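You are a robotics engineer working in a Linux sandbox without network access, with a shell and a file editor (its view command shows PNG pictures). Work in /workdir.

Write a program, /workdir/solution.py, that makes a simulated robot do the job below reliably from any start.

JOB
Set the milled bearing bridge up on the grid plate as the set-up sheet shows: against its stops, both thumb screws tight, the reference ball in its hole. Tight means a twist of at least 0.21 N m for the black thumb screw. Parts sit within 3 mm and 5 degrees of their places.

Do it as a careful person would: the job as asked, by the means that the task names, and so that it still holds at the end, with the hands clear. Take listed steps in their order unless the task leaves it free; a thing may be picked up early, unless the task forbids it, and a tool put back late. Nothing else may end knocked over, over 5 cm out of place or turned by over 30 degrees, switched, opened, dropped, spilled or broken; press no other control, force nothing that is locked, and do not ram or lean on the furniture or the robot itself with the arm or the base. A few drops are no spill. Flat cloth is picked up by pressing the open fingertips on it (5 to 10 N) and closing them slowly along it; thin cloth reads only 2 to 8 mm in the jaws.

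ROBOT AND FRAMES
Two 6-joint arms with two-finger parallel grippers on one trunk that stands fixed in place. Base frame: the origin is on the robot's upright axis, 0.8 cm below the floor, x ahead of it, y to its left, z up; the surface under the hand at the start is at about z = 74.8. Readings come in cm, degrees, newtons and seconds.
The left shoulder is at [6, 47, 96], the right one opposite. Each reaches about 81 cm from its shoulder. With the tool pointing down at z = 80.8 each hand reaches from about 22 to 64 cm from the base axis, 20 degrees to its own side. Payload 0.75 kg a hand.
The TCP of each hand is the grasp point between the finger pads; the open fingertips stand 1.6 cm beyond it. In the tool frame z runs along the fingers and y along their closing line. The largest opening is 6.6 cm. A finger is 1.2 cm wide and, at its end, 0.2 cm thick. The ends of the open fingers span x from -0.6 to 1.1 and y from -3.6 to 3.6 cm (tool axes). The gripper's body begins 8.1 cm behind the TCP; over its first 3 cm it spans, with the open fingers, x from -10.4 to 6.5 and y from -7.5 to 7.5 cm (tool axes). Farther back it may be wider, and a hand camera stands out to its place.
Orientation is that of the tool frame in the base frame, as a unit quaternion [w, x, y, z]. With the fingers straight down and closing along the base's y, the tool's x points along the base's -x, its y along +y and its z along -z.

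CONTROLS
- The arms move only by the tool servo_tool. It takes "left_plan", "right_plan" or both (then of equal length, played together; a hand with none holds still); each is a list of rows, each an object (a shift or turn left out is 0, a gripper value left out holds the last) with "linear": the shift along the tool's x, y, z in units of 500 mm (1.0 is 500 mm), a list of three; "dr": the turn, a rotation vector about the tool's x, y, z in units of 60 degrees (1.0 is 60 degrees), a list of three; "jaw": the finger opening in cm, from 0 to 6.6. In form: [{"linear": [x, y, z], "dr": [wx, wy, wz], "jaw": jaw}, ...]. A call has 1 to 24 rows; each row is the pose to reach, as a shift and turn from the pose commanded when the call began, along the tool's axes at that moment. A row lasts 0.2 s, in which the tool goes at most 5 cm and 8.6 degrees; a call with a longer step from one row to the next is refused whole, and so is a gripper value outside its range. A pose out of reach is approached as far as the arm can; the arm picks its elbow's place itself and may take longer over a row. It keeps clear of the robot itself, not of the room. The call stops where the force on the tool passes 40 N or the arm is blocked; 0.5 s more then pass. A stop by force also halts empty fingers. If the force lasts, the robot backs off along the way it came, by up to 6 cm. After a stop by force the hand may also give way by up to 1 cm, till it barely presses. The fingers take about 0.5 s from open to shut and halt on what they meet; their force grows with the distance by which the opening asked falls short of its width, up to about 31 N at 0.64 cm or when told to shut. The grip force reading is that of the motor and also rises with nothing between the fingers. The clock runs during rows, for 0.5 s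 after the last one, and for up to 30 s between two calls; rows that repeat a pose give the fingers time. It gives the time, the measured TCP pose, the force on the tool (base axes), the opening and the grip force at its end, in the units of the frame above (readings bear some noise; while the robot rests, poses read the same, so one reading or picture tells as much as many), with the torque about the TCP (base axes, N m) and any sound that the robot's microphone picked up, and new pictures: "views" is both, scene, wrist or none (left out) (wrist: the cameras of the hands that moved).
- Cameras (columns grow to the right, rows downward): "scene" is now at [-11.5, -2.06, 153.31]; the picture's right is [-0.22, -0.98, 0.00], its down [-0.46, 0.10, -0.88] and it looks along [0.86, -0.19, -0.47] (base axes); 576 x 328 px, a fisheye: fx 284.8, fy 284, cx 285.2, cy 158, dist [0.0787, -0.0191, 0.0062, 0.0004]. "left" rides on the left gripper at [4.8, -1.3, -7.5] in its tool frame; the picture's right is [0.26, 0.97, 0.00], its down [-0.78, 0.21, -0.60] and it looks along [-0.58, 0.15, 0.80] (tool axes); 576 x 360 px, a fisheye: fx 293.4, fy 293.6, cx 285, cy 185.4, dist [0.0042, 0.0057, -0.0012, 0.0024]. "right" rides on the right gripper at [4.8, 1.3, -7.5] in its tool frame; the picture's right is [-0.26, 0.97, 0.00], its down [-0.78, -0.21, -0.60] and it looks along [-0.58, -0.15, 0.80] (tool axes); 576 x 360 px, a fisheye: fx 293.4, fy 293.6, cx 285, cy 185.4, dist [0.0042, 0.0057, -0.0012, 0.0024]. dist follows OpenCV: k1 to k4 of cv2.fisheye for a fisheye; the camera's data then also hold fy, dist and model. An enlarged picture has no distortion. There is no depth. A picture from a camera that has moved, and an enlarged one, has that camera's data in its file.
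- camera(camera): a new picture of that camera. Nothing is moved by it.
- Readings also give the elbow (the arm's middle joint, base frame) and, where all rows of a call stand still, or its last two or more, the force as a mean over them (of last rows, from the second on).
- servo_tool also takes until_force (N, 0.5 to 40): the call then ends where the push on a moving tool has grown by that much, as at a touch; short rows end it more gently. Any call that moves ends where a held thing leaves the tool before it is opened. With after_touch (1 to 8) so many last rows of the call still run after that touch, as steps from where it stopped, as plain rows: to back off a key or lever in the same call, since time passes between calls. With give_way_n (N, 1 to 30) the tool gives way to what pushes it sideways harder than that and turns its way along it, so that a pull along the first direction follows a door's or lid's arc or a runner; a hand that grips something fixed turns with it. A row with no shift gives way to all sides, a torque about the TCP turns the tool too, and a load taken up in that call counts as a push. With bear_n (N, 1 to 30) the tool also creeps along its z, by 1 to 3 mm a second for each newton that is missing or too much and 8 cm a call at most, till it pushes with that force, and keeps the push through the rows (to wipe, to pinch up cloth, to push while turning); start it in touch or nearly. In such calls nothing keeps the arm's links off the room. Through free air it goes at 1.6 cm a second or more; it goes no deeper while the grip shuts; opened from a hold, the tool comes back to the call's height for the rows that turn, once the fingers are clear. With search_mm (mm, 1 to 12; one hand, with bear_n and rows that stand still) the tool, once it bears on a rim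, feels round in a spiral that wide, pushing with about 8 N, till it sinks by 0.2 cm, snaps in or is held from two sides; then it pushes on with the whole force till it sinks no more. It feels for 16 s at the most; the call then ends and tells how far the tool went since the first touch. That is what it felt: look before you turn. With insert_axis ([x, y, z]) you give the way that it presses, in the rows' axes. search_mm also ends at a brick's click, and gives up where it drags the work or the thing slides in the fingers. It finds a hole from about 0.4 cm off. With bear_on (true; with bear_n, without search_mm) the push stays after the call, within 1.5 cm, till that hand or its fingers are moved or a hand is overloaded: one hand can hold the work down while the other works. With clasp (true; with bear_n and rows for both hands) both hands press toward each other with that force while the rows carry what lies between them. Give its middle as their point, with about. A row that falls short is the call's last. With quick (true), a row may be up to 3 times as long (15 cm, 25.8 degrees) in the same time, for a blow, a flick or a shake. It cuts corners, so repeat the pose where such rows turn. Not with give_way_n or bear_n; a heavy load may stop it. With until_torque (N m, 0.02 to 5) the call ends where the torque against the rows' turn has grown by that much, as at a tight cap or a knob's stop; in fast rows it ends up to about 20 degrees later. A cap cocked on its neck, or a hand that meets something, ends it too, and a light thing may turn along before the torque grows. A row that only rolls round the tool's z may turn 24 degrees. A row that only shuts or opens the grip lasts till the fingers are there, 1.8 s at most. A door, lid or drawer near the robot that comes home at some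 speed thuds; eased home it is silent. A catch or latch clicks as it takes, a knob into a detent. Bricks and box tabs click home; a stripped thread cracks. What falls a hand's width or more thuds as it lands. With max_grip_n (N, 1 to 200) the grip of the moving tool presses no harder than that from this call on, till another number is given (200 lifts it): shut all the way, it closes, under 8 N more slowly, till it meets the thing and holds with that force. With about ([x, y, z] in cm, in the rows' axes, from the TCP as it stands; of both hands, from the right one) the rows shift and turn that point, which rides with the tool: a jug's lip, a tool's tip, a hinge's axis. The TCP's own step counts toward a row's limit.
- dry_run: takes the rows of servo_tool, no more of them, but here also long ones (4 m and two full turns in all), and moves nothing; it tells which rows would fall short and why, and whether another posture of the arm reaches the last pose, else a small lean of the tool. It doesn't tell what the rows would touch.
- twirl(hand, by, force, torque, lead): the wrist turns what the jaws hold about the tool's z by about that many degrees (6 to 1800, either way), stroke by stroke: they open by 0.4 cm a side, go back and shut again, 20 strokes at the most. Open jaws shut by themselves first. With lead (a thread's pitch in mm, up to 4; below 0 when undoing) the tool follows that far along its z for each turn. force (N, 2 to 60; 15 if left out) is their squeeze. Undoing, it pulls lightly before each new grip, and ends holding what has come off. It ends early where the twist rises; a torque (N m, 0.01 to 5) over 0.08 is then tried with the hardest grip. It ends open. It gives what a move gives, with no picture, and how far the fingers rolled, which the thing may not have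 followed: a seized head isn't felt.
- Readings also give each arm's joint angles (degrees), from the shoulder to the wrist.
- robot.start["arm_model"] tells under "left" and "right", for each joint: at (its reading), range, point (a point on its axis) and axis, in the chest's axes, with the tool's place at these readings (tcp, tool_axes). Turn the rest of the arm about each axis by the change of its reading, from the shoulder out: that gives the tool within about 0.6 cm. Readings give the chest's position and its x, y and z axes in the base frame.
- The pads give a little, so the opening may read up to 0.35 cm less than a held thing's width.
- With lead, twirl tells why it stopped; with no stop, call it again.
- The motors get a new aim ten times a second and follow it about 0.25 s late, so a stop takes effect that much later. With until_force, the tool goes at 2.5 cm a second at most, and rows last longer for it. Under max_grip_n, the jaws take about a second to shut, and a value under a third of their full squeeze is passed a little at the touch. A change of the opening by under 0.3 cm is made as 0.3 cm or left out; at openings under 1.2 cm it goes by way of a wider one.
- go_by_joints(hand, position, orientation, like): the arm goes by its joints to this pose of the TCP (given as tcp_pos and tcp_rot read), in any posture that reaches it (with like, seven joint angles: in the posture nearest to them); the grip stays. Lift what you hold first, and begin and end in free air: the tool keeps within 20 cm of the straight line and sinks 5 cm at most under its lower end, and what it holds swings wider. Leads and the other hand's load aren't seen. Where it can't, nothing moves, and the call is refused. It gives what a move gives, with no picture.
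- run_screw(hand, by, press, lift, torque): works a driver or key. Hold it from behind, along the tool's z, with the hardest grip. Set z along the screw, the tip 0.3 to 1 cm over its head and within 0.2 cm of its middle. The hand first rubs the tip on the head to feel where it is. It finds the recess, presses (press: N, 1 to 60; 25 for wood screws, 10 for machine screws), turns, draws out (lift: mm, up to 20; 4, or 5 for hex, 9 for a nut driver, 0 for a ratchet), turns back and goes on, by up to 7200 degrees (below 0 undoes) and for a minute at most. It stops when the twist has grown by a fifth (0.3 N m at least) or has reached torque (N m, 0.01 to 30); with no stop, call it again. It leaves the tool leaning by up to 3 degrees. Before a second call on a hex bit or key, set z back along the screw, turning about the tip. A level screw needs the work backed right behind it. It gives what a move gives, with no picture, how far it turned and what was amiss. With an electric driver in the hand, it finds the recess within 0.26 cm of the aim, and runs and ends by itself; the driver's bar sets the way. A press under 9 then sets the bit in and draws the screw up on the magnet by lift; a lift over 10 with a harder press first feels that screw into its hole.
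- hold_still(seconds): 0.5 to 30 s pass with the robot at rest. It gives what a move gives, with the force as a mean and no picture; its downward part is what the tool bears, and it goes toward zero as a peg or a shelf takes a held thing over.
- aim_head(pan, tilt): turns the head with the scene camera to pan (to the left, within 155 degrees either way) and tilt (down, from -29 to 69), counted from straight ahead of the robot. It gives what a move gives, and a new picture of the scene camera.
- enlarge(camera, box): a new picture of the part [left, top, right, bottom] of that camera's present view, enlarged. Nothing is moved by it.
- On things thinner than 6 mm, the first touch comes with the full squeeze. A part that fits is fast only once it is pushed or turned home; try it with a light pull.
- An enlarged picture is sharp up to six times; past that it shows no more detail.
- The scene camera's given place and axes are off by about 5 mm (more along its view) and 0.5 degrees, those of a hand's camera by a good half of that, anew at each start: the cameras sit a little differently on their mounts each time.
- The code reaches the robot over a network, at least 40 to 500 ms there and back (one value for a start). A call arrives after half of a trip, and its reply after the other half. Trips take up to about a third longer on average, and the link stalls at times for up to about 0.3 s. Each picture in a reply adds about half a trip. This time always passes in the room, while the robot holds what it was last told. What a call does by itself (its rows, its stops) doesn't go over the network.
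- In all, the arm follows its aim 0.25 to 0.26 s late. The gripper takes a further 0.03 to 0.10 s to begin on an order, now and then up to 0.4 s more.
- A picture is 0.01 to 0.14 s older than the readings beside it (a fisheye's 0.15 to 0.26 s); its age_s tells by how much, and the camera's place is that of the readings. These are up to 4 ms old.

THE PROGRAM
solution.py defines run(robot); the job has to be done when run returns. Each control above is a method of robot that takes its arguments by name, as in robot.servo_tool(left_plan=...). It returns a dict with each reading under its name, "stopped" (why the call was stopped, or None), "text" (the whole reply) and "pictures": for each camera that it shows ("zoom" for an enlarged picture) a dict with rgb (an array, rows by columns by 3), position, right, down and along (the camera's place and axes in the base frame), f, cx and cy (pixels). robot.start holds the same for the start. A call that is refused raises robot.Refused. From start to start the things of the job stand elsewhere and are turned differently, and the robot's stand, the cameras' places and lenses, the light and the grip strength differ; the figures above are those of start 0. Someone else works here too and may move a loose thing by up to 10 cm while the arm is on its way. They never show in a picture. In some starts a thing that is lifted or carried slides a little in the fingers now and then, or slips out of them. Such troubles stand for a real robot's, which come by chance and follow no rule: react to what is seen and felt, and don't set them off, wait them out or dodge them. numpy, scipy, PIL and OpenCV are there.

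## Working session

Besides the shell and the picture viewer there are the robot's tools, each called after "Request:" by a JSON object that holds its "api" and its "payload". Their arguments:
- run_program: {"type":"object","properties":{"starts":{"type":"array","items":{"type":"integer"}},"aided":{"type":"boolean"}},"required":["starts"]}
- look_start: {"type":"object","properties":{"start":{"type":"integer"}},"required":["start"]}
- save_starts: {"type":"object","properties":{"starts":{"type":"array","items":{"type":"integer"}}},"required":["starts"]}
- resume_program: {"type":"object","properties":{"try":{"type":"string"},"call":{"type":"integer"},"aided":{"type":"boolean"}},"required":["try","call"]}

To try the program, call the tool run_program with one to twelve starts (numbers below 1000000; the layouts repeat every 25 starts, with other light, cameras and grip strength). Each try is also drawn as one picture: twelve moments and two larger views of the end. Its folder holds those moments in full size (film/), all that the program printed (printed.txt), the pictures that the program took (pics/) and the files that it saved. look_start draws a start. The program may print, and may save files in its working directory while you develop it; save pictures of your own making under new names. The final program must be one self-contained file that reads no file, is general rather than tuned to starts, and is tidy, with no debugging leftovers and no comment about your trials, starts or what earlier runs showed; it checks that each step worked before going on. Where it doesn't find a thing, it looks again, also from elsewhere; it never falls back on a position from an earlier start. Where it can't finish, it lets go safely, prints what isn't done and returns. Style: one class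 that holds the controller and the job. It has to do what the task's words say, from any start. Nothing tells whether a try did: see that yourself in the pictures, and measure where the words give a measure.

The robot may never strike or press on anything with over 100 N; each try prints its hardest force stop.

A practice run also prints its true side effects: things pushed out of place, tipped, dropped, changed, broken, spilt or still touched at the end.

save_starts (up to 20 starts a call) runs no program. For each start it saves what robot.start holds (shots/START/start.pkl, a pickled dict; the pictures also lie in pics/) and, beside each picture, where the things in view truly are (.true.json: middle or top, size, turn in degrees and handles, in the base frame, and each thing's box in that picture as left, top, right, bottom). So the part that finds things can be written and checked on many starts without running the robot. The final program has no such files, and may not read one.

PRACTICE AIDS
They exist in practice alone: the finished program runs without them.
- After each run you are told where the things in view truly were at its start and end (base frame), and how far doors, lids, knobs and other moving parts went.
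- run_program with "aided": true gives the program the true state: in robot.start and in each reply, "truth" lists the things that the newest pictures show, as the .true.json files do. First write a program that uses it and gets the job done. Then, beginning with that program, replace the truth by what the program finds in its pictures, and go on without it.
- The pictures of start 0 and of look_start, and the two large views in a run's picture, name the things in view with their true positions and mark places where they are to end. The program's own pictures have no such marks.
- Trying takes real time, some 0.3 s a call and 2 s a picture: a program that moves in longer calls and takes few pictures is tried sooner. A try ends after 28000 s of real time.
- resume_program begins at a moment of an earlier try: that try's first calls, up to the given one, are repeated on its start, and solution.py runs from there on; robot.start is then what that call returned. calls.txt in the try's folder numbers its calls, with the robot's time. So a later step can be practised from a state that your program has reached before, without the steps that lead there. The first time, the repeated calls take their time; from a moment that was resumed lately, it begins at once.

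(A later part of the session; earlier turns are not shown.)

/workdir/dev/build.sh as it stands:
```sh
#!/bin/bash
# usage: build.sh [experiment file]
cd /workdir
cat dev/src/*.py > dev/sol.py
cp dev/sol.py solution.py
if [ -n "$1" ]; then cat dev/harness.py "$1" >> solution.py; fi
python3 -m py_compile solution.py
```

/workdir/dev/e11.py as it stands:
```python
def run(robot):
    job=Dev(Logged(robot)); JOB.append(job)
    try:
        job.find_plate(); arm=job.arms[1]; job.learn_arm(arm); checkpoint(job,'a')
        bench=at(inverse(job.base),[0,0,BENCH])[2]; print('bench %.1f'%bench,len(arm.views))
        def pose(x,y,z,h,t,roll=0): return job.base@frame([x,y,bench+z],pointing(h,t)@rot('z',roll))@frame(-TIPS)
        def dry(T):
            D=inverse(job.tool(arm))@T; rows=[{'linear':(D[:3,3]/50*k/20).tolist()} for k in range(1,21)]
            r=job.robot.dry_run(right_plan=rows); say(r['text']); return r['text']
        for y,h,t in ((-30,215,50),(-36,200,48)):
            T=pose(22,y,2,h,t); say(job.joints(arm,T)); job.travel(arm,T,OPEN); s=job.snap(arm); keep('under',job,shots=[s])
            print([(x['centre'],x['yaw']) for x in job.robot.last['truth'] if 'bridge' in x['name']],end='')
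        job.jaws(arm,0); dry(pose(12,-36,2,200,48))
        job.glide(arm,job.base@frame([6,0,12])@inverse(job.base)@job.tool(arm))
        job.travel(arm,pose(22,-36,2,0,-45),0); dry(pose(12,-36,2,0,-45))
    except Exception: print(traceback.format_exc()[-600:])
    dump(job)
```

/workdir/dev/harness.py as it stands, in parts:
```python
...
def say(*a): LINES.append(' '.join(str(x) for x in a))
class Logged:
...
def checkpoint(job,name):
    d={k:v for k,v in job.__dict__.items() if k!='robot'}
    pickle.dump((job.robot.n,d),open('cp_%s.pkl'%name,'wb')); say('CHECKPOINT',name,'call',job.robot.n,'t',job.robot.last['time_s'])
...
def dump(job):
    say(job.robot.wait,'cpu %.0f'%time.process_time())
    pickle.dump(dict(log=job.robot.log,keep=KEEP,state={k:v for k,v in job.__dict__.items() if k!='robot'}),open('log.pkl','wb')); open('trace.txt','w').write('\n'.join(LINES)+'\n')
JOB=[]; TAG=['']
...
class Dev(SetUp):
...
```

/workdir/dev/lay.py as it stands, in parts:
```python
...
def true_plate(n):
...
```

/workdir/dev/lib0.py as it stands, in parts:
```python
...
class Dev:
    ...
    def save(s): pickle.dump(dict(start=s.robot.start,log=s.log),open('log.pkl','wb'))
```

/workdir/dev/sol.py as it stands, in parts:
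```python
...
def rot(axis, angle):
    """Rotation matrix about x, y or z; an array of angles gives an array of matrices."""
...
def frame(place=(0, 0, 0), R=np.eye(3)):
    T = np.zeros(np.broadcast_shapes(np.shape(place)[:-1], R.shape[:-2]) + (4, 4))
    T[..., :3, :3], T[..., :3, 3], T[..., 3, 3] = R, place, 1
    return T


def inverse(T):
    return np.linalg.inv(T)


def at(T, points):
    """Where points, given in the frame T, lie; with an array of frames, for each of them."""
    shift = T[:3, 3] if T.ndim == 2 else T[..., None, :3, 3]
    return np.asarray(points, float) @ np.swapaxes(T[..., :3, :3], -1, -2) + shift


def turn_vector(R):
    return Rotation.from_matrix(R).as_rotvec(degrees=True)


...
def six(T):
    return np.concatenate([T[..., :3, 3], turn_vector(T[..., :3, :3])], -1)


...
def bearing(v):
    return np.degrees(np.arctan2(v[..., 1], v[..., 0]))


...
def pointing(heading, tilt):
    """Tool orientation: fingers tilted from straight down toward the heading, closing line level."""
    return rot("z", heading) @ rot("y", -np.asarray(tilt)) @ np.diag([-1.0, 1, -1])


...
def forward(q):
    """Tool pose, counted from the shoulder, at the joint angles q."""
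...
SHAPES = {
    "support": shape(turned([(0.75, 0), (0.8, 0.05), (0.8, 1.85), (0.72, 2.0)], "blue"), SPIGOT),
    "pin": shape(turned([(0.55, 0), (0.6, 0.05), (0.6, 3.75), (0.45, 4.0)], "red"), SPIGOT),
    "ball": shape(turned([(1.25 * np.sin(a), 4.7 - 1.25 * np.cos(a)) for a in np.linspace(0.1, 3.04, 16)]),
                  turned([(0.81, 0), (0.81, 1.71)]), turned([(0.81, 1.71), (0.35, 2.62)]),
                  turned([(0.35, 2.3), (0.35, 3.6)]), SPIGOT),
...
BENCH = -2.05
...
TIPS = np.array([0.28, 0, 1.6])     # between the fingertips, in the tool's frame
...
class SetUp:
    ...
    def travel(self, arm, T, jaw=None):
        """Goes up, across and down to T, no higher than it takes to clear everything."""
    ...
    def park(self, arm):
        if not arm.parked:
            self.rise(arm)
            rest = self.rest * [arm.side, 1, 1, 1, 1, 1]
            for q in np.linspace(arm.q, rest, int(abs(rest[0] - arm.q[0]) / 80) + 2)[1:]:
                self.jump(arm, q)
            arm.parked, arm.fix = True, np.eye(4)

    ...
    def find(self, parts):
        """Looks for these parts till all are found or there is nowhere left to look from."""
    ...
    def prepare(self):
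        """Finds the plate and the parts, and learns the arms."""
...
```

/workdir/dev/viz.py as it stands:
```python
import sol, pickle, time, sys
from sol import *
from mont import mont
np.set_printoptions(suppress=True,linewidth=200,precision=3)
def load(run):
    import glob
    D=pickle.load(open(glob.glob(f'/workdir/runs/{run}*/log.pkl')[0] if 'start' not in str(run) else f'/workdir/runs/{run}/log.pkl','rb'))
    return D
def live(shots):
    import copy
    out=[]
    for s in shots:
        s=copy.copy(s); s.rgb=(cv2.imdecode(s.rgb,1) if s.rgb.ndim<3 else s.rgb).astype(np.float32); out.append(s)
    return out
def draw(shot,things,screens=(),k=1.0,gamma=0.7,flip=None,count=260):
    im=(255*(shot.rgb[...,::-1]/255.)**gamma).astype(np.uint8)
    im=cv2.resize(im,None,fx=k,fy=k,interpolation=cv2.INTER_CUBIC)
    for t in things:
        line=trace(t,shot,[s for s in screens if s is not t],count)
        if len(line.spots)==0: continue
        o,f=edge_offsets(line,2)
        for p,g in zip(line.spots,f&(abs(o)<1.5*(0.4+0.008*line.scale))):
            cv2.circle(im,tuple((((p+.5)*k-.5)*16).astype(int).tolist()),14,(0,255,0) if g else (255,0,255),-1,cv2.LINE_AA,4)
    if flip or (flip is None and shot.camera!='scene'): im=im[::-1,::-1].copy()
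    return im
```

View /workdir/runs/027_start29/film.png

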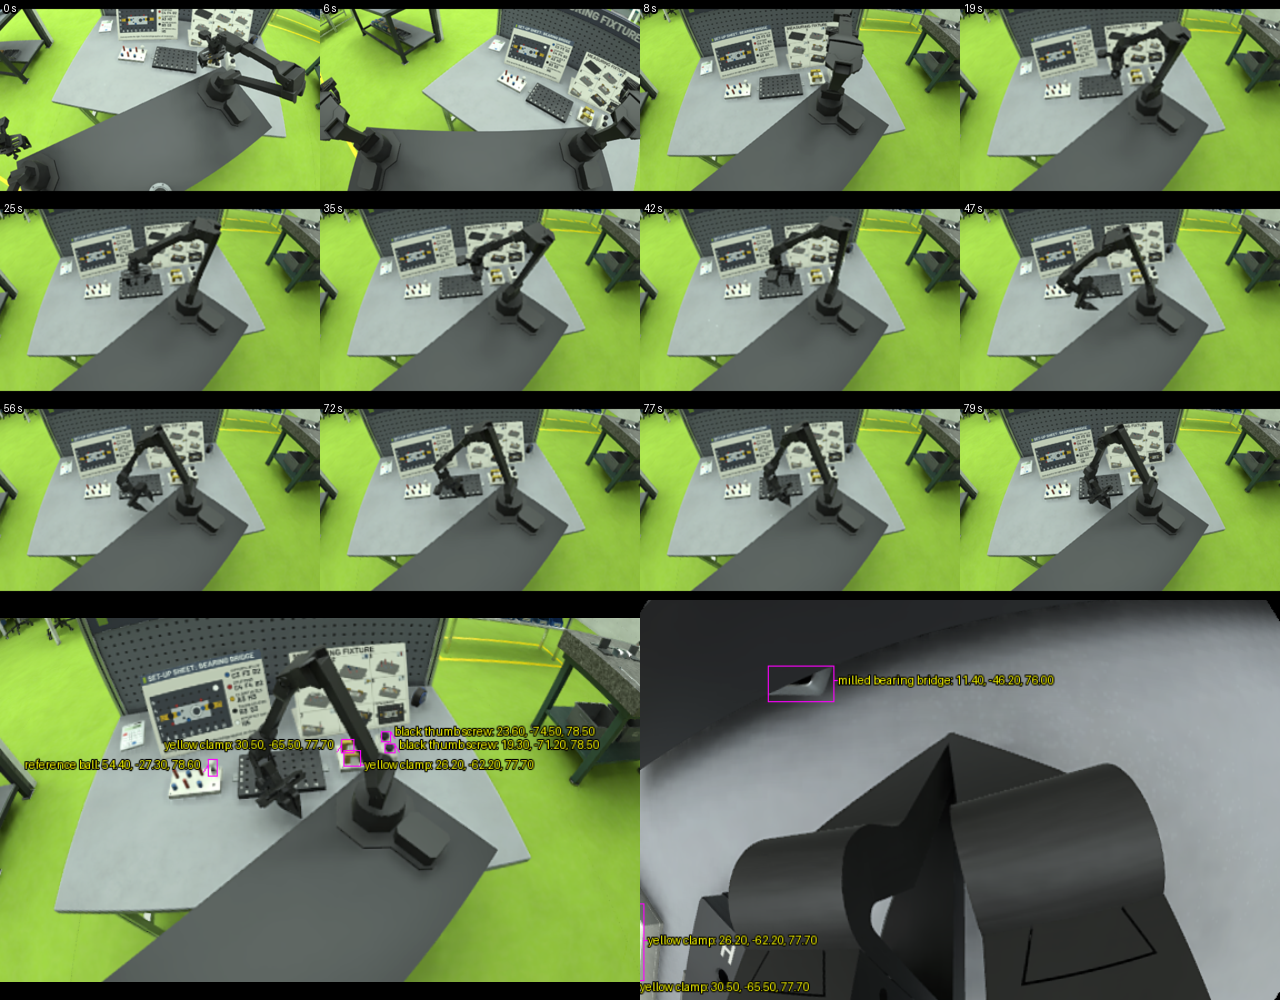

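```bash
cd /workdir && cp -r dev/src dev/src_v5 && cp solution.py dev/final_031.py && echo saved
```

```text
saved
```

Request:
{"api": "save_starts", "payload": {"starts": [500,501,502,503,504,505,506,507,508,509,510,511,512,513,514,515,516,517,518,519]}}

```text
shots/500: start.pkl, pics/000_scene.true.json, pics/000_right.true.json, pics/000_left.true.json
shots/501: start.pkl, pics/000_scene.true.json, pics/000_right.true.json, pics/000_left.true.json
shots/502: start.pkl, pics/000_scene.true.json, pics/000_right.true.json, pics/000_left.true.json
shots/503: start.pkl, pics/000_scene.true.json, pics/000_right.true.json, pics/000_left.true.json
shots/504: start.pkl, pics/000_scene.true.json, pics/000_right.true.json, pics/000_left.true.json
shots/505: start.pkl, pics/000_scene.true.json, pics/000_right.true.json, pics/000_left.true.json
shots/506: start.pkl, pics/000_scene.true.json, pics/000_right.true.json, pics/000_left.true.json
shots/507: start.pkl, pics/000_scene.true.json, pics/000_right.true.json, pics/000_left.true.json
shots/508: start.pkl, pics/000_scene.true.json, pics/000_right.true.json, pics/000_left.true.json
shots/509: start.pkl, pics/000_scene.true.json, pics/000_right.true.json, pics/000_left.true.json
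shots/510: start.pkl, pics/000_scene.true.json, pics/000_right.true.json, pics/000_left.true.json
shots/511: start.pkl, pics/000_scene.true.json, pics/000_right.true.json, pics/000_left.true.json
shots/512: start.pkl, pics/000_scene.true.json, pics/000_right.true.json, pics/000_left.true.json
shots/513: start.pkl, pics/000_scene.true.json, pics/000_right.true.json, pics/000_left.true.json
shots/514: start.pkl, pics/000_scene.true.json, pics/000_right.true.json, pics/000_left.true.json
shots/515: start.pkl, pics/000_scene.true.json, pics/000_right.true.json, pics/000_left.true.json
shots/516: start.pkl, pics/000_scene.true.json, pics/000_right.true.json, pics/000_left.true.json
shots/517: start.pkl, pics/000_scene.true.json, pics/000_right.true.json, pics/000_left.true.json
shots/518: start.pkl, pics/000_scene.true.json, pics/000_right.true.json, pics/000_left.true.json
shots/519: start.pkl, pics/000_scene.true.json, pics/000_right.true.json, pics/000_left.true.json
```

Request:
{"api": "save_starts", "payload": {"starts": [520,521,522,523,524,525,526,527,528,529,530,531,532,533,534,535,536,537,538,539]}}

```text
shots/520: start.pkl, pics/000_scene.true.json, pics/000_right.true.json, pics/000_left.true.json
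shots/521: start.pkl, pics/000_scene.true.json, pics/000_right.true.json, pics/000_left.true.json
shots/522: start.pkl, pics/000_scene.true.json, pics/000_right.true.json, pics/000_left.true.json
shots/523: start.pkl, pics/000_scene.true.json, pics/000_right.true.json, pics/000_left.true.json
shots/524: start.pkl, pics/000_scene.true.json, pics/000_right.true.json, pics/000_left.true.json
shots/525: start.pkl, pics/000_scene.true.json, pics/000_right.true.json, pics/000_left.true.json
shots/526: start.pkl, pics/000_scene.true.json, pics/000_right.true.json, pics/000_left.true.json
shots/527: start.pkl, pics/000_scene.true.json, pics/000_right.true.json, pics/000_left.true.json
shots/528: start.pkl, pics/000_scene.true.json, pics/000_right.true.json, pics/000_left.true.json
shots/529: start.pkl, pics/000_scene.true.json, pics/000_right.true.json, pics/000_left.true.json
shots/530: start.pkl, pics/000_scene.true.json, pics/000_right.true.json, pics/000_left.true.json
shots/531: start.pkl, pics/000_scene.true.json, pics/000_right.true.json, pics/000_left.true.json
shots/532: start.pkl, pics/000_scene.true.json, pics/000_right.true.json, pics/000_left.true.json
shots/533: start.pkl, pics/000_scene.true.json, pics/000_right.true.json, pics/000_left.true.json
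shots/534: start.pkl, pics/000_scene.true.json, pics/000_right.true.json, pics/000_left.true.json
shots/535: start.pkl, pics/000_scene.true.json, pics/000_right.true.json, pics/000_left.true.json
shots/536: start.pkl, pics/000_scene.true.json, pics/000_right.true.json, pics/000_left.true.json
shots/537: start.pkl, pics/000_scene.true.json, pics/000_right.true.json, pics/000_left.true.json
shots/538: start.pkl, pics/000_scene.true.json, pics/000_right.true.json, pics/000_left.true.json
shots/539: start.pkl, pics/000_scene.true.json, pics/000_right.true.json, pics/000_left.true.json
```

Request:
{"api": "save_starts", "payload": {"starts": [540,541,542,543,544,545,546,547,548,549,550,551,552,553,554,555,556,557,558,559]}}

```text
shots/540: start.pkl, pics/000_scene.true.json, pics/000_right.true.json, pics/000_left.true.json
shots/541: start.pkl, pics/000_scene.true.json, pics/000_right.true.json, pics/000_left.true.json
shots/542: start.pkl, pics/000_scene.true.json, pics/000_right.true.json, pics/000_left.true.json
shots/543: start.pkl, pics/000_scene.true.json, pics/000_right.true.json, pics/000_left.true.json
shots/544: start.pkl, pics/000_scene.true.json, pics/000_right.true.json, pics/000_left.true.json
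shots/545: start.pkl, pics/000_scene.true.json, pics/000_right.true.json, pics/000_left.true.json
shots/546: start.pkl, pics/000_scene.true.json, pics/000_right.true.json, pics/000_left.true.json
shots/547: start.pkl, pics/000_scene.true.json, pics/000_right.true.json, pics/000_left.true.json
shots/548: start.pkl, pics/000_scene.true.json, pics/000_right.true.json, pics/000_left.true.json
shots/549: start.pkl, pics/000_scene.true.json, pics/000_right.true.json, pics/000_left.true.json
shots/550: start.pkl, pics/000_scene.true.json, pics/000_right.true.json, pics/000_left.true.json
shots/551: start.pkl, pics/000_scene.true.json, pics/000_right.true.json, pics/000_left.true.json
shots/552: start.pkl, pics/000_scene.true.json, pics/000_right.true.json, pics/000_left.true.json
shots/553: start.pkl, pics/000_scene.true.json, pics/000_right.true.json, pics/000_left.true.json
shots/554: start.pkl, pics/000_scene.true.json, pics/000_right.true.json, pics/000_left.true.json
shots/555: start.pkl, pics/000_scene.true.json, pics/000_right.true.json, pics/000_left.true.json
shots/556: start.pkl, pics/000_scene.true.json, pics/000_right.true.json, pics/000_left.true.json
shots/557: start.pkl, pics/000_scene.true.json, pics/000_right.true.json, pics/000_left.true.json
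shots/558: start.pkl, pics/000_scene.true.json, pics/000_right.true.json, pics/000_left.true.json
shots/559: start.pkl, pics/000_scene.true.json, pics/000_right.true.json, pics/000_left.true.json
```

Request:
{"api": "save_starts", "payload": {"starts": [560,561,562,563,564,565,566,567,568,569,570,571,572,573,574,575,576,577,578,579]}}

```text
shots/560: start.pkl, pics/000_scene.true.json, pics/000_right.true.json, pics/000_left.true.json
shots/561: start.pkl, pics/000_scene.true.json, pics/000_right.true.json, pics/000_left.true.json
shots/562: start.pkl, pics/000_scene.true.json, pics/000_right.true.json, pics/000_left.true.json
shots/563: start.pkl, pics/000_scene.true.json, pics/000_right.true.json, pics/000_left.true.json
shots/564: start.pkl, pics/000_scene.true.json, pics/000_right.true.json, pics/000_left.true.json
shots/565: start.pkl, pics/000_scene.true.json, pics/000_right.true.json, pics/000_left.true.json
shots/566: start.pkl, pics/000_scene.true.json, pics/000_right.true.json, pics/000_left.true.json
shots/567: start.pkl, pics/000_scene.true.json, pics/000_right.true.json, pics/000_left.true.json
shots/568: start.pkl, pics/000_scene.true.json, pics/000_right.true.json, pics/000_left.true.json
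shots/569: start.pkl, pics/000_scene.true.json, pics/000_right.true.json, pics/000_left.true.json
shots/570: start.pkl, pics/000_scene.true.json, pics/000_right.true.json, pics/000_left.true.json
shots/571: start.pkl, pics/000_scene.true.json, pics/000_right.true.json, pics/000_left.true.json
shots/572: start.pkl, pics/000_scene.true.json, pics/000_right.true.json, pics/000_left.true.json
shots/573: start.pkl, pics/000_scene.true.json, pics/000_right.true.json, pics/000_left.true.json
shots/574: start.pkl, pics/000_scene.true.json, pics/000_right.true.json, pics/000_left.true.json
shots/575: start.pkl, pics/000_scene.true.json, pics/000_right.true.json, pics/000_left.true.json
shots/576: start.pkl, pics/000_scene.true.json, pics/000_right.true.json, pics/000_left.true.json
shots/577: start.pkl, pics/000_scene.true.json, pics/000_right.true.json, pics/000_left.true.json
shots/578: start.pkl, pics/000_scene.true.json, pics/000_right.true.json, pics/000_left.true.json
shots/579: start.pkl, pics/000_scene.true.json, pics/000_right.true.json, pics/000_left.true.json
```

Request:
{"api": "save_starts", "payload": {"starts": [580,581,582,583,584,585,586,587,588,589,590,591,592,593,594,595,596,597,598,599]}}

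```text
shots/580: start.pkl, pics/000_scene.true.json, pics/000_right.true.json, pics/000_left.true.json
shots/581: start.pkl, pics/000_scene.true.json, pics/000_right.true.json, pics/000_left.true.json
shots/582: start.pkl, pics/000_scene.true.json, pics/000_right.true.json, pics/000_left.true.json
shots/583: start.pkl, pics/000_scene.true.json, pics/000_right.true.json, pics/000_left.true.json
shots/584: start.pkl, pics/000_scene.true.json, pics/000_right.true.json, pics/000_left.true.json
shots/585: start.pkl, pics/000_scene.true.json, pics/000_right.true.json, pics/000_left.true.json
shots/586: start.pkl, pics/000_scene.true.json, pics/000_right.true.json, pics/000_left.true.json
shots/587: start.pkl, pics/000_scene.true.json, pics/000_right.true.json, pics/000_left.true.json
shots/588: start.pkl, pics/000_scene.true.json, pics/000_right.true.json, pics/000_left.true.json
shots/589: start.pkl, pics/000_scene.true.json, pics/000_right.true.json, pics/000_left.true.json
shots/590: start.pkl, pics/000_scene.true.json, pics/000_right.true.json, pics/000_left.true.json
shots/591: start.pkl, pics/000_scene.true.json, pics/000_right.true.json, pics/000_left.true.json
shots/592: start.pkl, pics/000_scene.true.json, pics/000_right.true.json, pics/000_left.true.json
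shots/593: start.pkl, pics/000_scene.true.json, pics/000_right.true.json, pics/000_left.true.json
shots/594: start.pkl, pics/000_scene.true.json, pics/000_right.true.json, pics/000_left.true.json
shots/595: start.pkl, pics/000_scene.true.json, pics/000_right.true.json, pics/000_left.true.json
shots/596: start.pkl, pics/000_scene.true.json, pics/000_right.true.json, pics/000_left.true.json
shots/597: start.pkl, pics/000_scene.true.json, pics/000_right.true.json, pics/000_left.true.json
shots/598: start.pkl, pics/000_scene.true.json, pics/000_right.true.json, pics/000_left.true.json
shots/599: start.pkl, pics/000_scene.true.json, pics/000_right.true.json, pics/000_left.true.json
```

```bash
cd /workdir/dev && cat > und.py <<'E'
from lay import *
import glob,os
def things(n):
    out=[]
    for f in sorted(glob.glob(f'/workdir/shots/{n}/pics/*.true.json'),reverse=True):
        for t in json.load(open(f))['things']:
            if not any(o['centre']==t['centre'] for o in out): out.append(t)
    return out
import lay; lay.true_things=things
N=sorted(int(d) for d in os.listdir('/workdir/shots'))
BR={}
for n in N:
    b=[t for t in things(n) if 'bridge' in t['name']]
    if b:
        try: BR.setdefault(n%25,inverse(true_plate(n))@frame(np.r_[b[0]['centre'][:2],b[0]['foot_top_z'][0]],rot('z',b[0]['yaw'])))
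        except Exception: pass
if __name__=='__main__':
  print(len(N))
  for n in N:
    try: P=true_plate(n)
    except Exception: print(n,'?'); continue
    if P[0,3]<50:
        B=P@BR[n%25] if n%25 in BR else np.eye(4); c=at(B,SHAPES['bridge'].corners)
        print(n,n%25,P[:3,3].round(1),bearing(P[:3,0]).round(0),'bridge',six(B)[[0,1,5]].round(1),'boss',at(B,[2,0,0])[:2].round(1),'max x %.1f min y %.1f'%(c[:,0].max(),c[:,1].min()))
E
python3 und.py
```

```text
145
5 5 [ 40.5 -42.7  76.4] -125.0 bridge [  12.1  -53.9 -132. ] boss [ 10.8 -55.4] max x 18.8 min y -60.9
11 11 [ 33.4 -75.5  76.4] -134.0 bridge [   8.4  -73.2 -158. ] boss [  6.5 -73.9] max x 15.8 min y -78.4
14 14 [ 39.1 -43.2  76.6] -128.0 bridge [   7.4  -50.8 -136. ] boss [  6.  -52.1] max x 14.3 min y -57.6
20 20 [ 32.3 -47.6  76.6] -137.0 bridge [   5.   -45.8 -120. ] boss [  4.  -47.6] max x 10.9 min y -53.2
29 4 [ 40.4 -43.3  76.4] -128.0 bridge [  11.5  -46.5 -113. ] boss [ 10.7 -48.3] max x 16.8 min y -53.9
30 5 [ 40.5 -42.7  76.1] -125.0 bridge [  12.1  -53.9 -132. ] boss [ 10.8 -55.4] max x 18.8 min y -60.9
38 13 [ 39.  -41.7  76.6] -128.0 bridge [ 12.4 -38.9 -90.1] boss [ 12.4 -40.9] max x 15.3 min y -45.8
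41 16 [ 39.6 -40.7  76.4] -124.0 bridge [  13.7  -54.9 -110. ] boss [ 13.  -56.7] max x 18.7 min y -62.3
502 2 [ 37.8 -43.3  76.1] -127.0 bridge [  8.3 -56.  -94. ] boss [  8.1 -58. ] max x 11.6 min y -63.0
515 15 [ 22.1 -55.2  76. ] -148.0 bridge [  -0.2  -47.9 -174. ] boss [ -2.2 -48.1] max x 6.9 min y -51.5
530 5 [ 40.5 -42.7  76.4] -125.0 bridge [  12.1  -53.9 -132. ] boss [ 10.8 -55.4] max x 18.8 min y -60.9
537 12 [ 41.4 -42.3  75.6] -126.0 bridge [  21.1  -56.7 -123. ] boss [ 20.  -58.3] max x 27.2 min y -64.0
539 14 [ 39.1 -43.3  76.4] -128.0 bridge [   7.4  -50.8 -136. ] boss [  6.  -52.2] max x 14.3 min y -57.6
554 4 [ 40.4 -43.3  76.4] -128.0 bridge [  11.5  -46.5 -113. ] boss [ 10.7 -48.3] max x 16.8 min y -53.9
555 5 [ 40.5 -42.7  76.4] -125.0 bridge [  12.1  -53.9 -132. ] boss [ 10.8 -55.4] max x 18.8 min y -60.9
560 10 [ 36.9 -43.6  76.4] -130.0 bridge [   4.3  -48.1 -118.9] boss [  3.4 -49.9] max x 10.1 min y -55.5
570 20 [ 32.3 -47.6  76.4] -137.0 bridge [   5.   -45.9 -120. ] boss [  4.  -47.6] max x 10.9 min y -53.2
573 23 [ 35.4 -47.   76.1] -135.0 bridge [   2.7  -52.8 -154.9] boss [  0.9 -53.6] max x 10.1 min y -58.3
574 24 [ 39.3 -41.6  76.1] -126.0 bridge [  13.8  -50.1 -127. ] boss [ 12.6 -51.7] max x 20.2 min y -57.3
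598 23 [ 35.4 -47.   76.2] -135.0 bridge [   2.7  -52.8 -154.9] boss [  0.9 -53.6] max x 10.1 min y -58.3
599 24 [ 39.3 -41.6  76.1] -126.0 bridge [  13.8  -50.1 -127. ] boss [ 12.6 -51.7] max x 20.2 min y -57.3
```

```bash
cd /workdir && cat > dev/e13.py <<'E'
import re
def run(robot):
    job=Dev(Logged(robot)); JOB.append(job)
    try:
        job.prepare(); arm=job.arms[1]; job.park(arm); checkpoint(job,'p')
        bench=at(inverse(job.base),[0,0,BENCH])[2]; print('bench %.1f'%bench,len(arm.views),[p.kind for p in job.parts if p.pose is None])
        cmd=frame(arm.shoulder)@forward(arm.aim); OUT=[]
        def dry(p0,d,R):
            Ts=[frame(np.add(p0,[0,0,18])-8*np.array(d),R)@frame(-TIPS)]+[frame(np.add(p0,np.multiply(d,.3*k)),R)@frame(-TIPS) for k in range(23)]
            rows=[{'linear':(D[:3,3]/50).tolist(),'dr':(turn_vector(D[:3,:3])/60).tolist(),'jaw':0} for D in inverse(cmd)@np.array(Ts)]
            t=job.robot.dry_run(right_plan=rows)['text']; OUT.append((Ts,t)); return t[26:50]+'..'+t[t.find('('):][:75]
        job.travel(arm,job.base@frame([30,-42,bench+16],pointing(0,-20)),0); cmd=frame(arm.shoulder)@forward(arm.aim)
        for y in (-35,-50):
          for h,t,r in ((0,-25,0),(0,-40,0),(0,-55,0),(0,-40,90),(0,-55,90),(0,-40,150),(0,-55,150)):
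            for z in (0.5,1.5,3.5,7): say(y,h,t,r,z,dry([22,y,bench+z],[-1,0,0],pointing(h,t)@rot('z',r)))
        job.travel(arm,job.base@frame([10,-72,bench+16],pointing(-90,-20)),0); cmd=frame(arm.shoulder)@forward(arm.aim)
        for h,t,r in ((-90,-40,0),(-90,-55,0)):
            for z in (1.5,3.5,7): say('side',h,t,r,z,dry([6,-65,bench+z],[0,1,0],pointing(h,t)@rot('z',r)))
        pickle.dump(OUT,open('dry.pkl','wb'))
    except Exception: print(traceback.format_exc()[-600:])
    dump(job)
E
bash dev/build.sh dev/e13.py
```

```text
(no output)
```

Request:
{"api": "run_program", "payload": {"starts": [5,41,574,502], "aided": true}}

```text
start 5: the program ran to its end; ended at 106 s after 104 calls; force stops 0; side effects: none; picture: runs/037_start5/film.png
truly, at the start (base frame, cm): blue support middle [57.2, -13.1, 76.6], turned -125.0 degrees; red stop pin middle [54.8, -16.6, 77.5], turned -125.0 degrees; blue support middle [52.4, -20.0, 76.6], turned -125.0 degrees; red stop pin middle [61.1, -15.9, 77.5], turned -125.0 degrees; blue support middle [58.7, -19.3, 76.6], turned -125.0 degrees; red stop pin middle [56.3, -22.8, 77.5], turned -125.0 degrees; reference ball middle [53.9, -26.2, 78.5], turned -125.0 degrees; yellow clamp middle [27.0, -62.1, 77.7], turned -125.0 degrees; black thumb screw middle [20.4, -71.4, 78.5], turned -125.0 degrees; black thumb screw middle [24.8, -74.5, 78.5], turned -125.0 degrees; leaflet middle [42.6, -81.5, 87.6], turned -128.0 degrees
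truly, at the end (base frame, cm): reference ball middle [53.9, -26.2, 78.5], turned -125.0 degrees; milled bearing bridge middle [12.1, -53.7, 75.9], turned -132.0 degrees; yellow clamp middle [27.0, -62.1, 77.7], turned -125.0 degrees; yellow clamp middle [31.4, -65.3, 77.7], turned -125.0 degrees; black thumb screw middle [20.4, -71.4, 78.5], turned -125.0 degrees; black thumb screw middle [24.8, -74.5, 78.5], turned -125.0 degrees; leaflet middle [42.6, -81.5, 87.6], turned -128.0 degrees; tape measure middle [32.9, -108.5, 77.7], turned -85.0 degrees
bench 74.4 5 []

start 41: the program ran to its end; ended at 130 s after 110 calls; force stops 0; side effects: none; picture: runs/037_start41/film.png
truly, at the start (base frame, cm): blue support middle [55.5, -10.6, 76.6], turned -124.0 degrees; red stop pin middle [53.2, -14.1, 77.6], turned -124.0 degrees; blue support middle [50.9, -17.6, 76.6], turned -124.0 degrees; red stop pin middle [59.5, -13.3, 77.6], turned -124.0 degrees; blue support middle [57.2, -16.8, 76.6], turned -124.0 degrees; red stop pin middle [54.8, -20.3, 77.6], turned -124.0 degrees; reference ball middle [52.5, -23.8, 78.6], turned -124.0 degrees; yellow clamp middle [26.7, -60.5, 77.7], turned -124.0 degrees; black thumb screw middle [20.5, -69.9, 78.5], turned -124.0 degrees; black thumb screw middle [24.9, -72.9, 78.5], turned -124.0 degrees
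truly, at the end (base frame, cm): reference ball middle [52.5, -23.8, 78.6], turned -124.0 degrees; milled bearing bridge middle [13.7, -54.6, 75.9], turned -110.0 degrees; yellow clamp middle [26.7, -60.5, 77.7], turned -124.0 degrees; yellow clamp middle [31.2, -63.5, 77.7], turned -124.0 degrees; black thumb screw middle [20.5, -69.9, 78.5], turned -124.0 degrees; black thumb screw middle [24.9, -72.9, 78.5], turned -124.0 degrees; tape measure middle [34.1, -106.7, 77.7], turned -84.0 degrees
bench 74.2 5 []

start 574: the program ran to its end; ended at 139 s after 110 calls; force stops 0; side effects: none; picture: runs/037_start574/film.png
truly, at the start (base frame, cm): red stop pin middle [54.2, -15.7, 77.3], turned -126.0 degrees; reference ball middle [53.0, -25.3, 78.3], turned -126.0 degrees; yellow clamp middle [25.5, -60.8, 77.4], turned -126.0 degrees; yellow clamp middle [29.8, -64.0, 77.4], turned -126.0 degrees; black thumb screw middle [18.7, -69.9, 78.2], turned -126.0 degrees; black thumb screw middle [23.1, -73.1, 78.2], turned -126.0 degrees; leaflet middle [45.5, -76.6, 87.3], turned -139.0 degrees
truly, at the end (base frame, cm): reference ball middle [53.0, -25.3, 78.3], turned -126.0 degrees; yellow clamp middle [25.5, -60.8, 77.4], turned -126.0 degrees; yellow clamp middle [29.8, -64.0, 77.4], turned -126.0 degrees; black thumb screw middle [18.7, -69.9, 78.2], turned -126.0 degrees; black thumb screw middle [23.1, -73.1, 78.2], turned -126.0 degrees; leaflet middle [45.5, -76.6, 87.3], turned -139.0 degrees; tape measure middle [30.5, -107.2, 77.4], turned -86.0 degrees
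bench 73.2 5 []

start 502: the program ran to its end; ended at 114 s after 104 calls; force stops 0; side effects: none; picture: runs/037_start502/film.png
truly, at the start (base frame, cm): blue support middle [55.6, -14.3, 76.3], turned -127.0 degrees; red stop pin middle [53.1, -17.6, 77.3], turned -127.0 degrees; reference ball middle [51.8, -27.2, 78.3], turned -127.0 degrees; yellow clamp middle [23.6, -62.2, 77.4], turned -127.0 degrees; yellow clamp middle [27.9, -65.5, 77.4], turned -127.0 degrees; black thumb screw middle [16.8, -71.2, 78.2], turned -127.0 degrees; black thumb screw middle [21.0, -74.5, 78.2], turned -127.0 degrees; leaflet middle [42.9, -76.0, 87.3], turned -126.0 degrees
truly, at the end (base frame, cm): reference ball middle [51.8, -27.2, 78.3], turned -127.0 degrees; milled bearing bridge middle [8.2, -55.9, 75.7], turned -94.0 degrees; yellow clamp middle [23.6, -62.2, 77.4], turned -127.0 degrees; yellow clamp middle [27.9, -65.5, 77.4], turned -127.0 degrees; black thumb screw middle [16.8, -71.2, 78.2], turned -127.0 degrees; black thumb screw middle [21.0, -74.5, 78.2], turned -127.0 degrees; leaflet middle [42.9, -76.0, 87.3], turned -126.0 degrees; tape measure middle [27.9, -108.7, 77.4], turned -87.0 degrees
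bench 74.8 5 []
```

```bash
cd /workdir && cp dev/final_031.py solution.py; cut -c1-150 runs/037_start5/trace.txt | sed -E 's/the arm would meet//; s/short by//; s/degrees.*//' ; for s in 41 574 502; do grep -E "bridge|CHECK" runs/037_start$s/trace.txt; done
```

```text
  #21 found scene support 0s [-25.4  -3.3  -0.3   0.    0.   -0.6] [-29.6   1.5  -0.3   0.    0.   -2. ] [-33.8  -3.3  -0.3   0.    0.   -1.3]
  #21 found scene pin 0s [-33.8   1.5  -0.3   0.    0.    2.3] [-29.6  -3.3  -0.3   0.    0.   -0.7] [-25.4   1.5  -0.3   0.    0.    2.4]
  #21 found scene ball 0s [-21.2   1.5  -0.3   0.    0.    1.6]
  #22 found scene clamp 1s [21.4  0.4 -0.3  0.   0.   0.1] [21.4  5.8 -0.3  0.   0.  -0.1] [ 25.9   0.4  -0.3   0.    0.  179.5]
  #35 found right screw 0s [35.1  5.6  3.4  0.   0.  -0.6] [35.1  0.2  3.4  0.   0.   0.7]
  #37 found right bridge 3s [-8.3  4.9 -2.1  0.   0.  89.5] [-8.3  7.8 -2.   0.   0.  88.9]
CHECKPOINT p call 39 t 87.7
-35 0 -25 0 0.5 t: row 17, 18, 19, 20, 2..(row 17:  the robot's body;  0.3 cm and 0.0 degre
-35 0 -25 0 1.5 t: row 16, 17, 18, 19, 2..(row 16:  the robot's body;  0.3 cm and 0.0 degre
-35 0 -25 0 3.5 t: row 15, 16, 17, 18, 1..(row 15:  the robot's body;  0.3 cm and 0.0 degre
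-35 0 -25 0 7 t: row 15, 16, 17, 18, 1..(row 15:  the robot's body;  0.3 cm and 0.0 degre
-35 0 -40 0 0.5 t: row 19, 20, 21, 22, 2..(row 19:  the robot's body;  0.3 cm and 0.0 degre
-35 0 -40 0 1.5 t: row 17, 18, 19, 20, 2..(row 17:  the robot's body;  0.3 cm and 0.0 degre
-35 0 -40 0 3.5 t: row 16, 17, 18, 19, 2..(row 16:  the robot's body;  0.5 cm and 0.0 degre
-35 0 -40 0 7 t: row 16, 17, 18, 19, 2..(row 16:  the robot's body;  0.5 cm and 0.0 degre
-35 0 -55 0 0.5 t: row 22, 23, 24 (row 2..(row 22:  the robot's body;  0.5 cm and 0.0 degre
-35 0 -55 0 1.5 t: row 19, 20, 21, 22, 2..(row 19:  the robot's body;  0.6 cm and 0.0 degre
-35 0 -55 0 3.5 t: row 16, 17, 18, 19, 2..(row 16:  the robot's body;  0.4 cm and 0.0 degre
-35 0 -55 0 7 t: row 16, 17, 18, 19, 2..(row 16:  the robot's body;  0.4 cm and 0.0 degre
-35 0 -40 90 0.5 t: row 20, 21, 22, 23, 2..(row 20:  the robot's body;  0.6 cm and 0.0 degre
-35 0 -40 90 1.5 t: row 19, 20, 21, 22, 2..(row 19:  the robot's body;  0.5 cm and 0.0 degre
-35 0 -40 90 3.5 t: row 17, 18, 19, 20, 2..(row 17:  the robot's body;  0.4 cm and 0.0 degre
-35 0 -40 90 7 t: row 17, 18, 19, 20, 2..(row 17:  the robot's body;  0.4 cm and 0.0 degre
-35 0 -55 90 0.5 t: row 22, 23, 24 (row 2..(row 22:  the robot's body;  0.5 cm and 0.0 degre
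-35 0 -55 90 1.5 t: row 20, 21, 22, 23, 2..(row 20:  the robot's body;  0.5 cm and 0.0 degre
-35 0 -55 90 3.5 t: row 17, 18, 19, 20, 2..(row 17:  the robot's body;  0.4 cm and 0.0 degre
-35 0 -55 90 7 t: row 17, 18, 19, 20, 2..(row 17:  the robot's body;  0.4 cm and 0.0 degre
-35 0 -40 150 0.5 t: row 18, 19, 20, 21, 2..(row 18:  the robot's body;  0.5 cm and 0.0 degre
-35 0 -40 150 1.5 t: row 17, 18, 19, 20, 2..(row 17:  the robot's body;  0.4 cm and 0.0 degre
-35 0 -40 150 3.5 t: row 16, 17, 18, 19, 2..(row 16:  the robot's body;  0.5 cm and 0.0 degre
-35 0 -40 150 7 t: row 16, 17, 18, 19, 2..(row 16:  the robot's body;  0.5 cm and 0.0 degre
-35 0 -55 150 0.5 t: row 20, 21, 22, 23, 2..(row 20:  the robot's body;  0.5 cm and 0.0 degre
-35 0 -55 150 1.5 t: row 18, 19, 20, 21, 2..(row 18:  the robot's body;  0.3 cm and 0.0 degre
-35 0 -55 150 3.5 t: row 16, 17, 18, 19, 2..(row 16:  the robot's body;  0.3 cm and 0.0 degre
-35 0 -55 150 7 t: row 16, 17, 18, 19, 2..(row 16:  the robot's body;  0.3 cm and 0.0 degre
-50 0 -25 0 0.5 t: row 15, 16, 17, 18, 1..(row 15:  the robot's body;  0.4 cm and 0.0 degre
-50 0 -25 0 1.5 t: row 16, 17, 18, 19, 2..(row 16:  the robot's body;  0.6 cm and 0.0 degre
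-50 0 -25 0 3.5 t: row 16, 17, 18, 19, 2..(row 16:  the robot's body;  0.6 cm and 0.0 degre
-50 0 -25 0 7 t: row 15, 16, 17, 18, 1..(row 15:  the robot's body;  0.3 cm and 0.0 degre
-50 0 -40 0 0.5 t: row 19, 20, 21, 22, 2..(row 19:  the robot's body;  0.3 cm and 0.0 degre
-50 0 -40 0 1.5 t: row 17, 18, 19, 20, 2..(row 17:  the robot's body;  0.3 cm and 0.0 degre
-50 0 -40 0 3.5 t: row 16, 17, 18, 19, 2..(row 16:  the robot's body;  0.6 cm and 0.0 degre
-50 0 -40 0 7 t: row 16, 17, 18, 19, 2..(row 16:  the robot's body;  0.6 cm and 0.0 degre
-50 0 -55 0 0.5 t: row 22, 23, 24 (row 2..(row 22:  the robot's body;  0.5 cm and 0.0 degre
-50 0 -55 0 1.5 t: row 19, 20, 21, 22, 2..(row 19:  the robot's body;  0.6 cm and 0.0 degre
-50 0 -55 0 3.5 t: row 16, 17, 18, 19, 2..(row 16:  the robot's body;  0.4 cm and 0.0 degre
-50 0 -55 0 7 t: row 16, 17, 18, 19, 2..(row 16:  the robot's body;  0.4 cm and 0.0 degre
-50 0 -40 90 0.5 t: row 20, 21, 22, 23, 2..(row 20:  the robot's body;  0.6 cm and 0.0 degre
-50 0 -40 90 1.5 t: row 19, 20, 21, 22, 2..(row 19:  the robot's body;  0.5 cm and 0.0 degre
-50 0 -40 90 3.5 t: row 17, 18, 19, 20, 2..(row 17:  the robot's body;  0.4 cm and 0.0 degre
-50 0 -40 90 7 t: row 17, 18, 19, 20, 2..(row 17:  the robot's body;  0.4 cm and 0.0 degre
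-50 0 -55 90 0.5 t: row 22, 23, 24 (row 2..(row 22:  the robot's body;  0.5 cm and 0.0 degre
-50 0 -55 90 1.5 t: row 20, 21, 22, 23, 2..(row 20:  the robot's body;  0.5 cm and 0.0 degre
-50 0 -55 90 3.5 t: row 17, 18, 19, 20, 2..(row 17:  the robot's body;  0.4 cm and 0.0 degre
-50 0 -55 90 7 t: row 17, 18, 19, 20, 2..(row 17:  the robot's body;  0.4 cm and 0.0 degre
-50 0 -40 150 0.5 t: row 18, 19, 20, 21, 2..(row 18:  the robot's body;  0.5 cm and 0.0 degre
-50 0 -40 150 1.5 t: row 17, 18, 19, 20, 2..(row 17:  the robot's body;  0.4 cm and 0.0 degre
-50 0 -40 150 3.5 t: row 16, 17, 18, 19, 2..(row 16:  the robot's body;  0.5 cm and 0.0 degre
-50 0 -40 150 7 t: row 16, 17, 18, 19, 2..(row 16:  the robot's body;  0.5 cm and 0.0 degre
-50 0 -55 150 0.5 t: row 20, 21, 22, 23, 2..(row 20:  the robot's body;  0.5 cm and 0.0 degre
-50 0 -55 150 1.5 t: row 18, 19, 20, 21, 2..(row 18:  the robot's body;  0.3 cm and 0.0 degre
-50 0 -55 150 3.5 t: row 16, 17, 18, 19, 2..(row 16:  the robot's body;  0.3 cm and 0.0 degre
-50 0 -55 150 7 t: row 16, 17, 18, 19, 2..(row 16:  the robot's body;  0.3 cm and 0.0 degre
side -90 -40 0 1.5 t: row 19, 20, 21, 22, 2..(row 19:  the robot's body;  0.5 cm and 0.0 degre
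side -90 -40 0 3.5 t: row 17, 18, 19, 20, 2..(row 17:  the robot's body;  0.5 cm and 0.0 degre
side -90 -40 0 7 t: row 17, 18, 19, 20, 2..(row 17:  the robot's body;  0.5 cm and 0.0 degre
side -90 -55 0 1.5 t: row 20, 21, 22, 23, 2..(row 20:  the robot's body;  0.5 cm and 0.0 degre
side -90 -55 0 3.5 t: row 17, 18, 19, 20, 2..(row 17:  the robot's body;  0.3 cm and 0.0 degre
side -90 -55 0 7 t: row 17, 18, 19, 20, 2..(row 17:  the robot's body;  0.3 cm and 0.0 degre
{'go_by_joints': [5, 18.3], 'aim_head': [2, 6.9], 'enlarge': [13, 31.7], 'servo_tool': [14, 79.0], 'camera': [8, 7.7], 'dry_run': [62, 13.4]} cpu 34
  #44 found right bridge 2s [55.   1.4 -2.   0.   0.   0.6] [61.7  1.5 -2.1  0.   0.   0.8]
CHECKPOINT p call 45 t 112.9
  #44 found right bridge 2s [56.4  1.9 -2.1  0.   0.   1.1]
CHECKPOINT p call 45 t 116.3
  #37 found right bridge 3s [-9.9  3.1 -2.1  0.   0.  93.6] [-10.2   6.9  -2.1   0.    0.   93.1] [-10.2   6.9  -2.1   0.    0.  -86.9]
CHECKPOINT p call 39 t 88.4
```

```bash
cd /workdir && for s in 5 41 574 502; do ls runs/037_start$s/pics | grep right.png | tr '\n' ' '; echo; done; python3 - <<'E'
from PIL import Image
import glob,numpy as np
fs=[]
for s in (5,41,574,502):
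    f=sorted(glob.glob(f'runs/037_start{s}/pics/*right.png')); fs+=f[6:9]
fs+=['runs/027_start5/pics/027_right.png','runs/027_start5/pics/031_right.png','runs/027_start29/pics/027_right.png']
M=Image.new('RGB',(576*3,360*5))
for k,f in enumerate(fs): M.paste(Image.fromarray((255*(np.array(Image.open(f).convert('RGB'))/255)**.7).astype('uint8')),((k%3)*576,(k//3)*360))
M.save('/tmp/m.png')
E
```

```text
000_right.png 009_right.png 012_right.png 015_right.png 017_right.png 021_right.png 042_right.png 045_right.png 048_right.png 
000_right.png 008_right.png 010_right.png 013_right.png 015_right.png 019_right.png 040_right.png 043_right.png 046_right.png 049_right.png 052_right.png 058_right.png 
000_right.png 008_right.png 011_right.png 014_right.png 016_right.png 020_right.png 041_right.png 044_right.png 047_right.png 050_right.png 053_right.png 059_right.png 
000_right.png 009_right.png 011_right.png 014_right.png 016_right.png 020_right.png 041_right.png 044_right.png 047_right.png 
```

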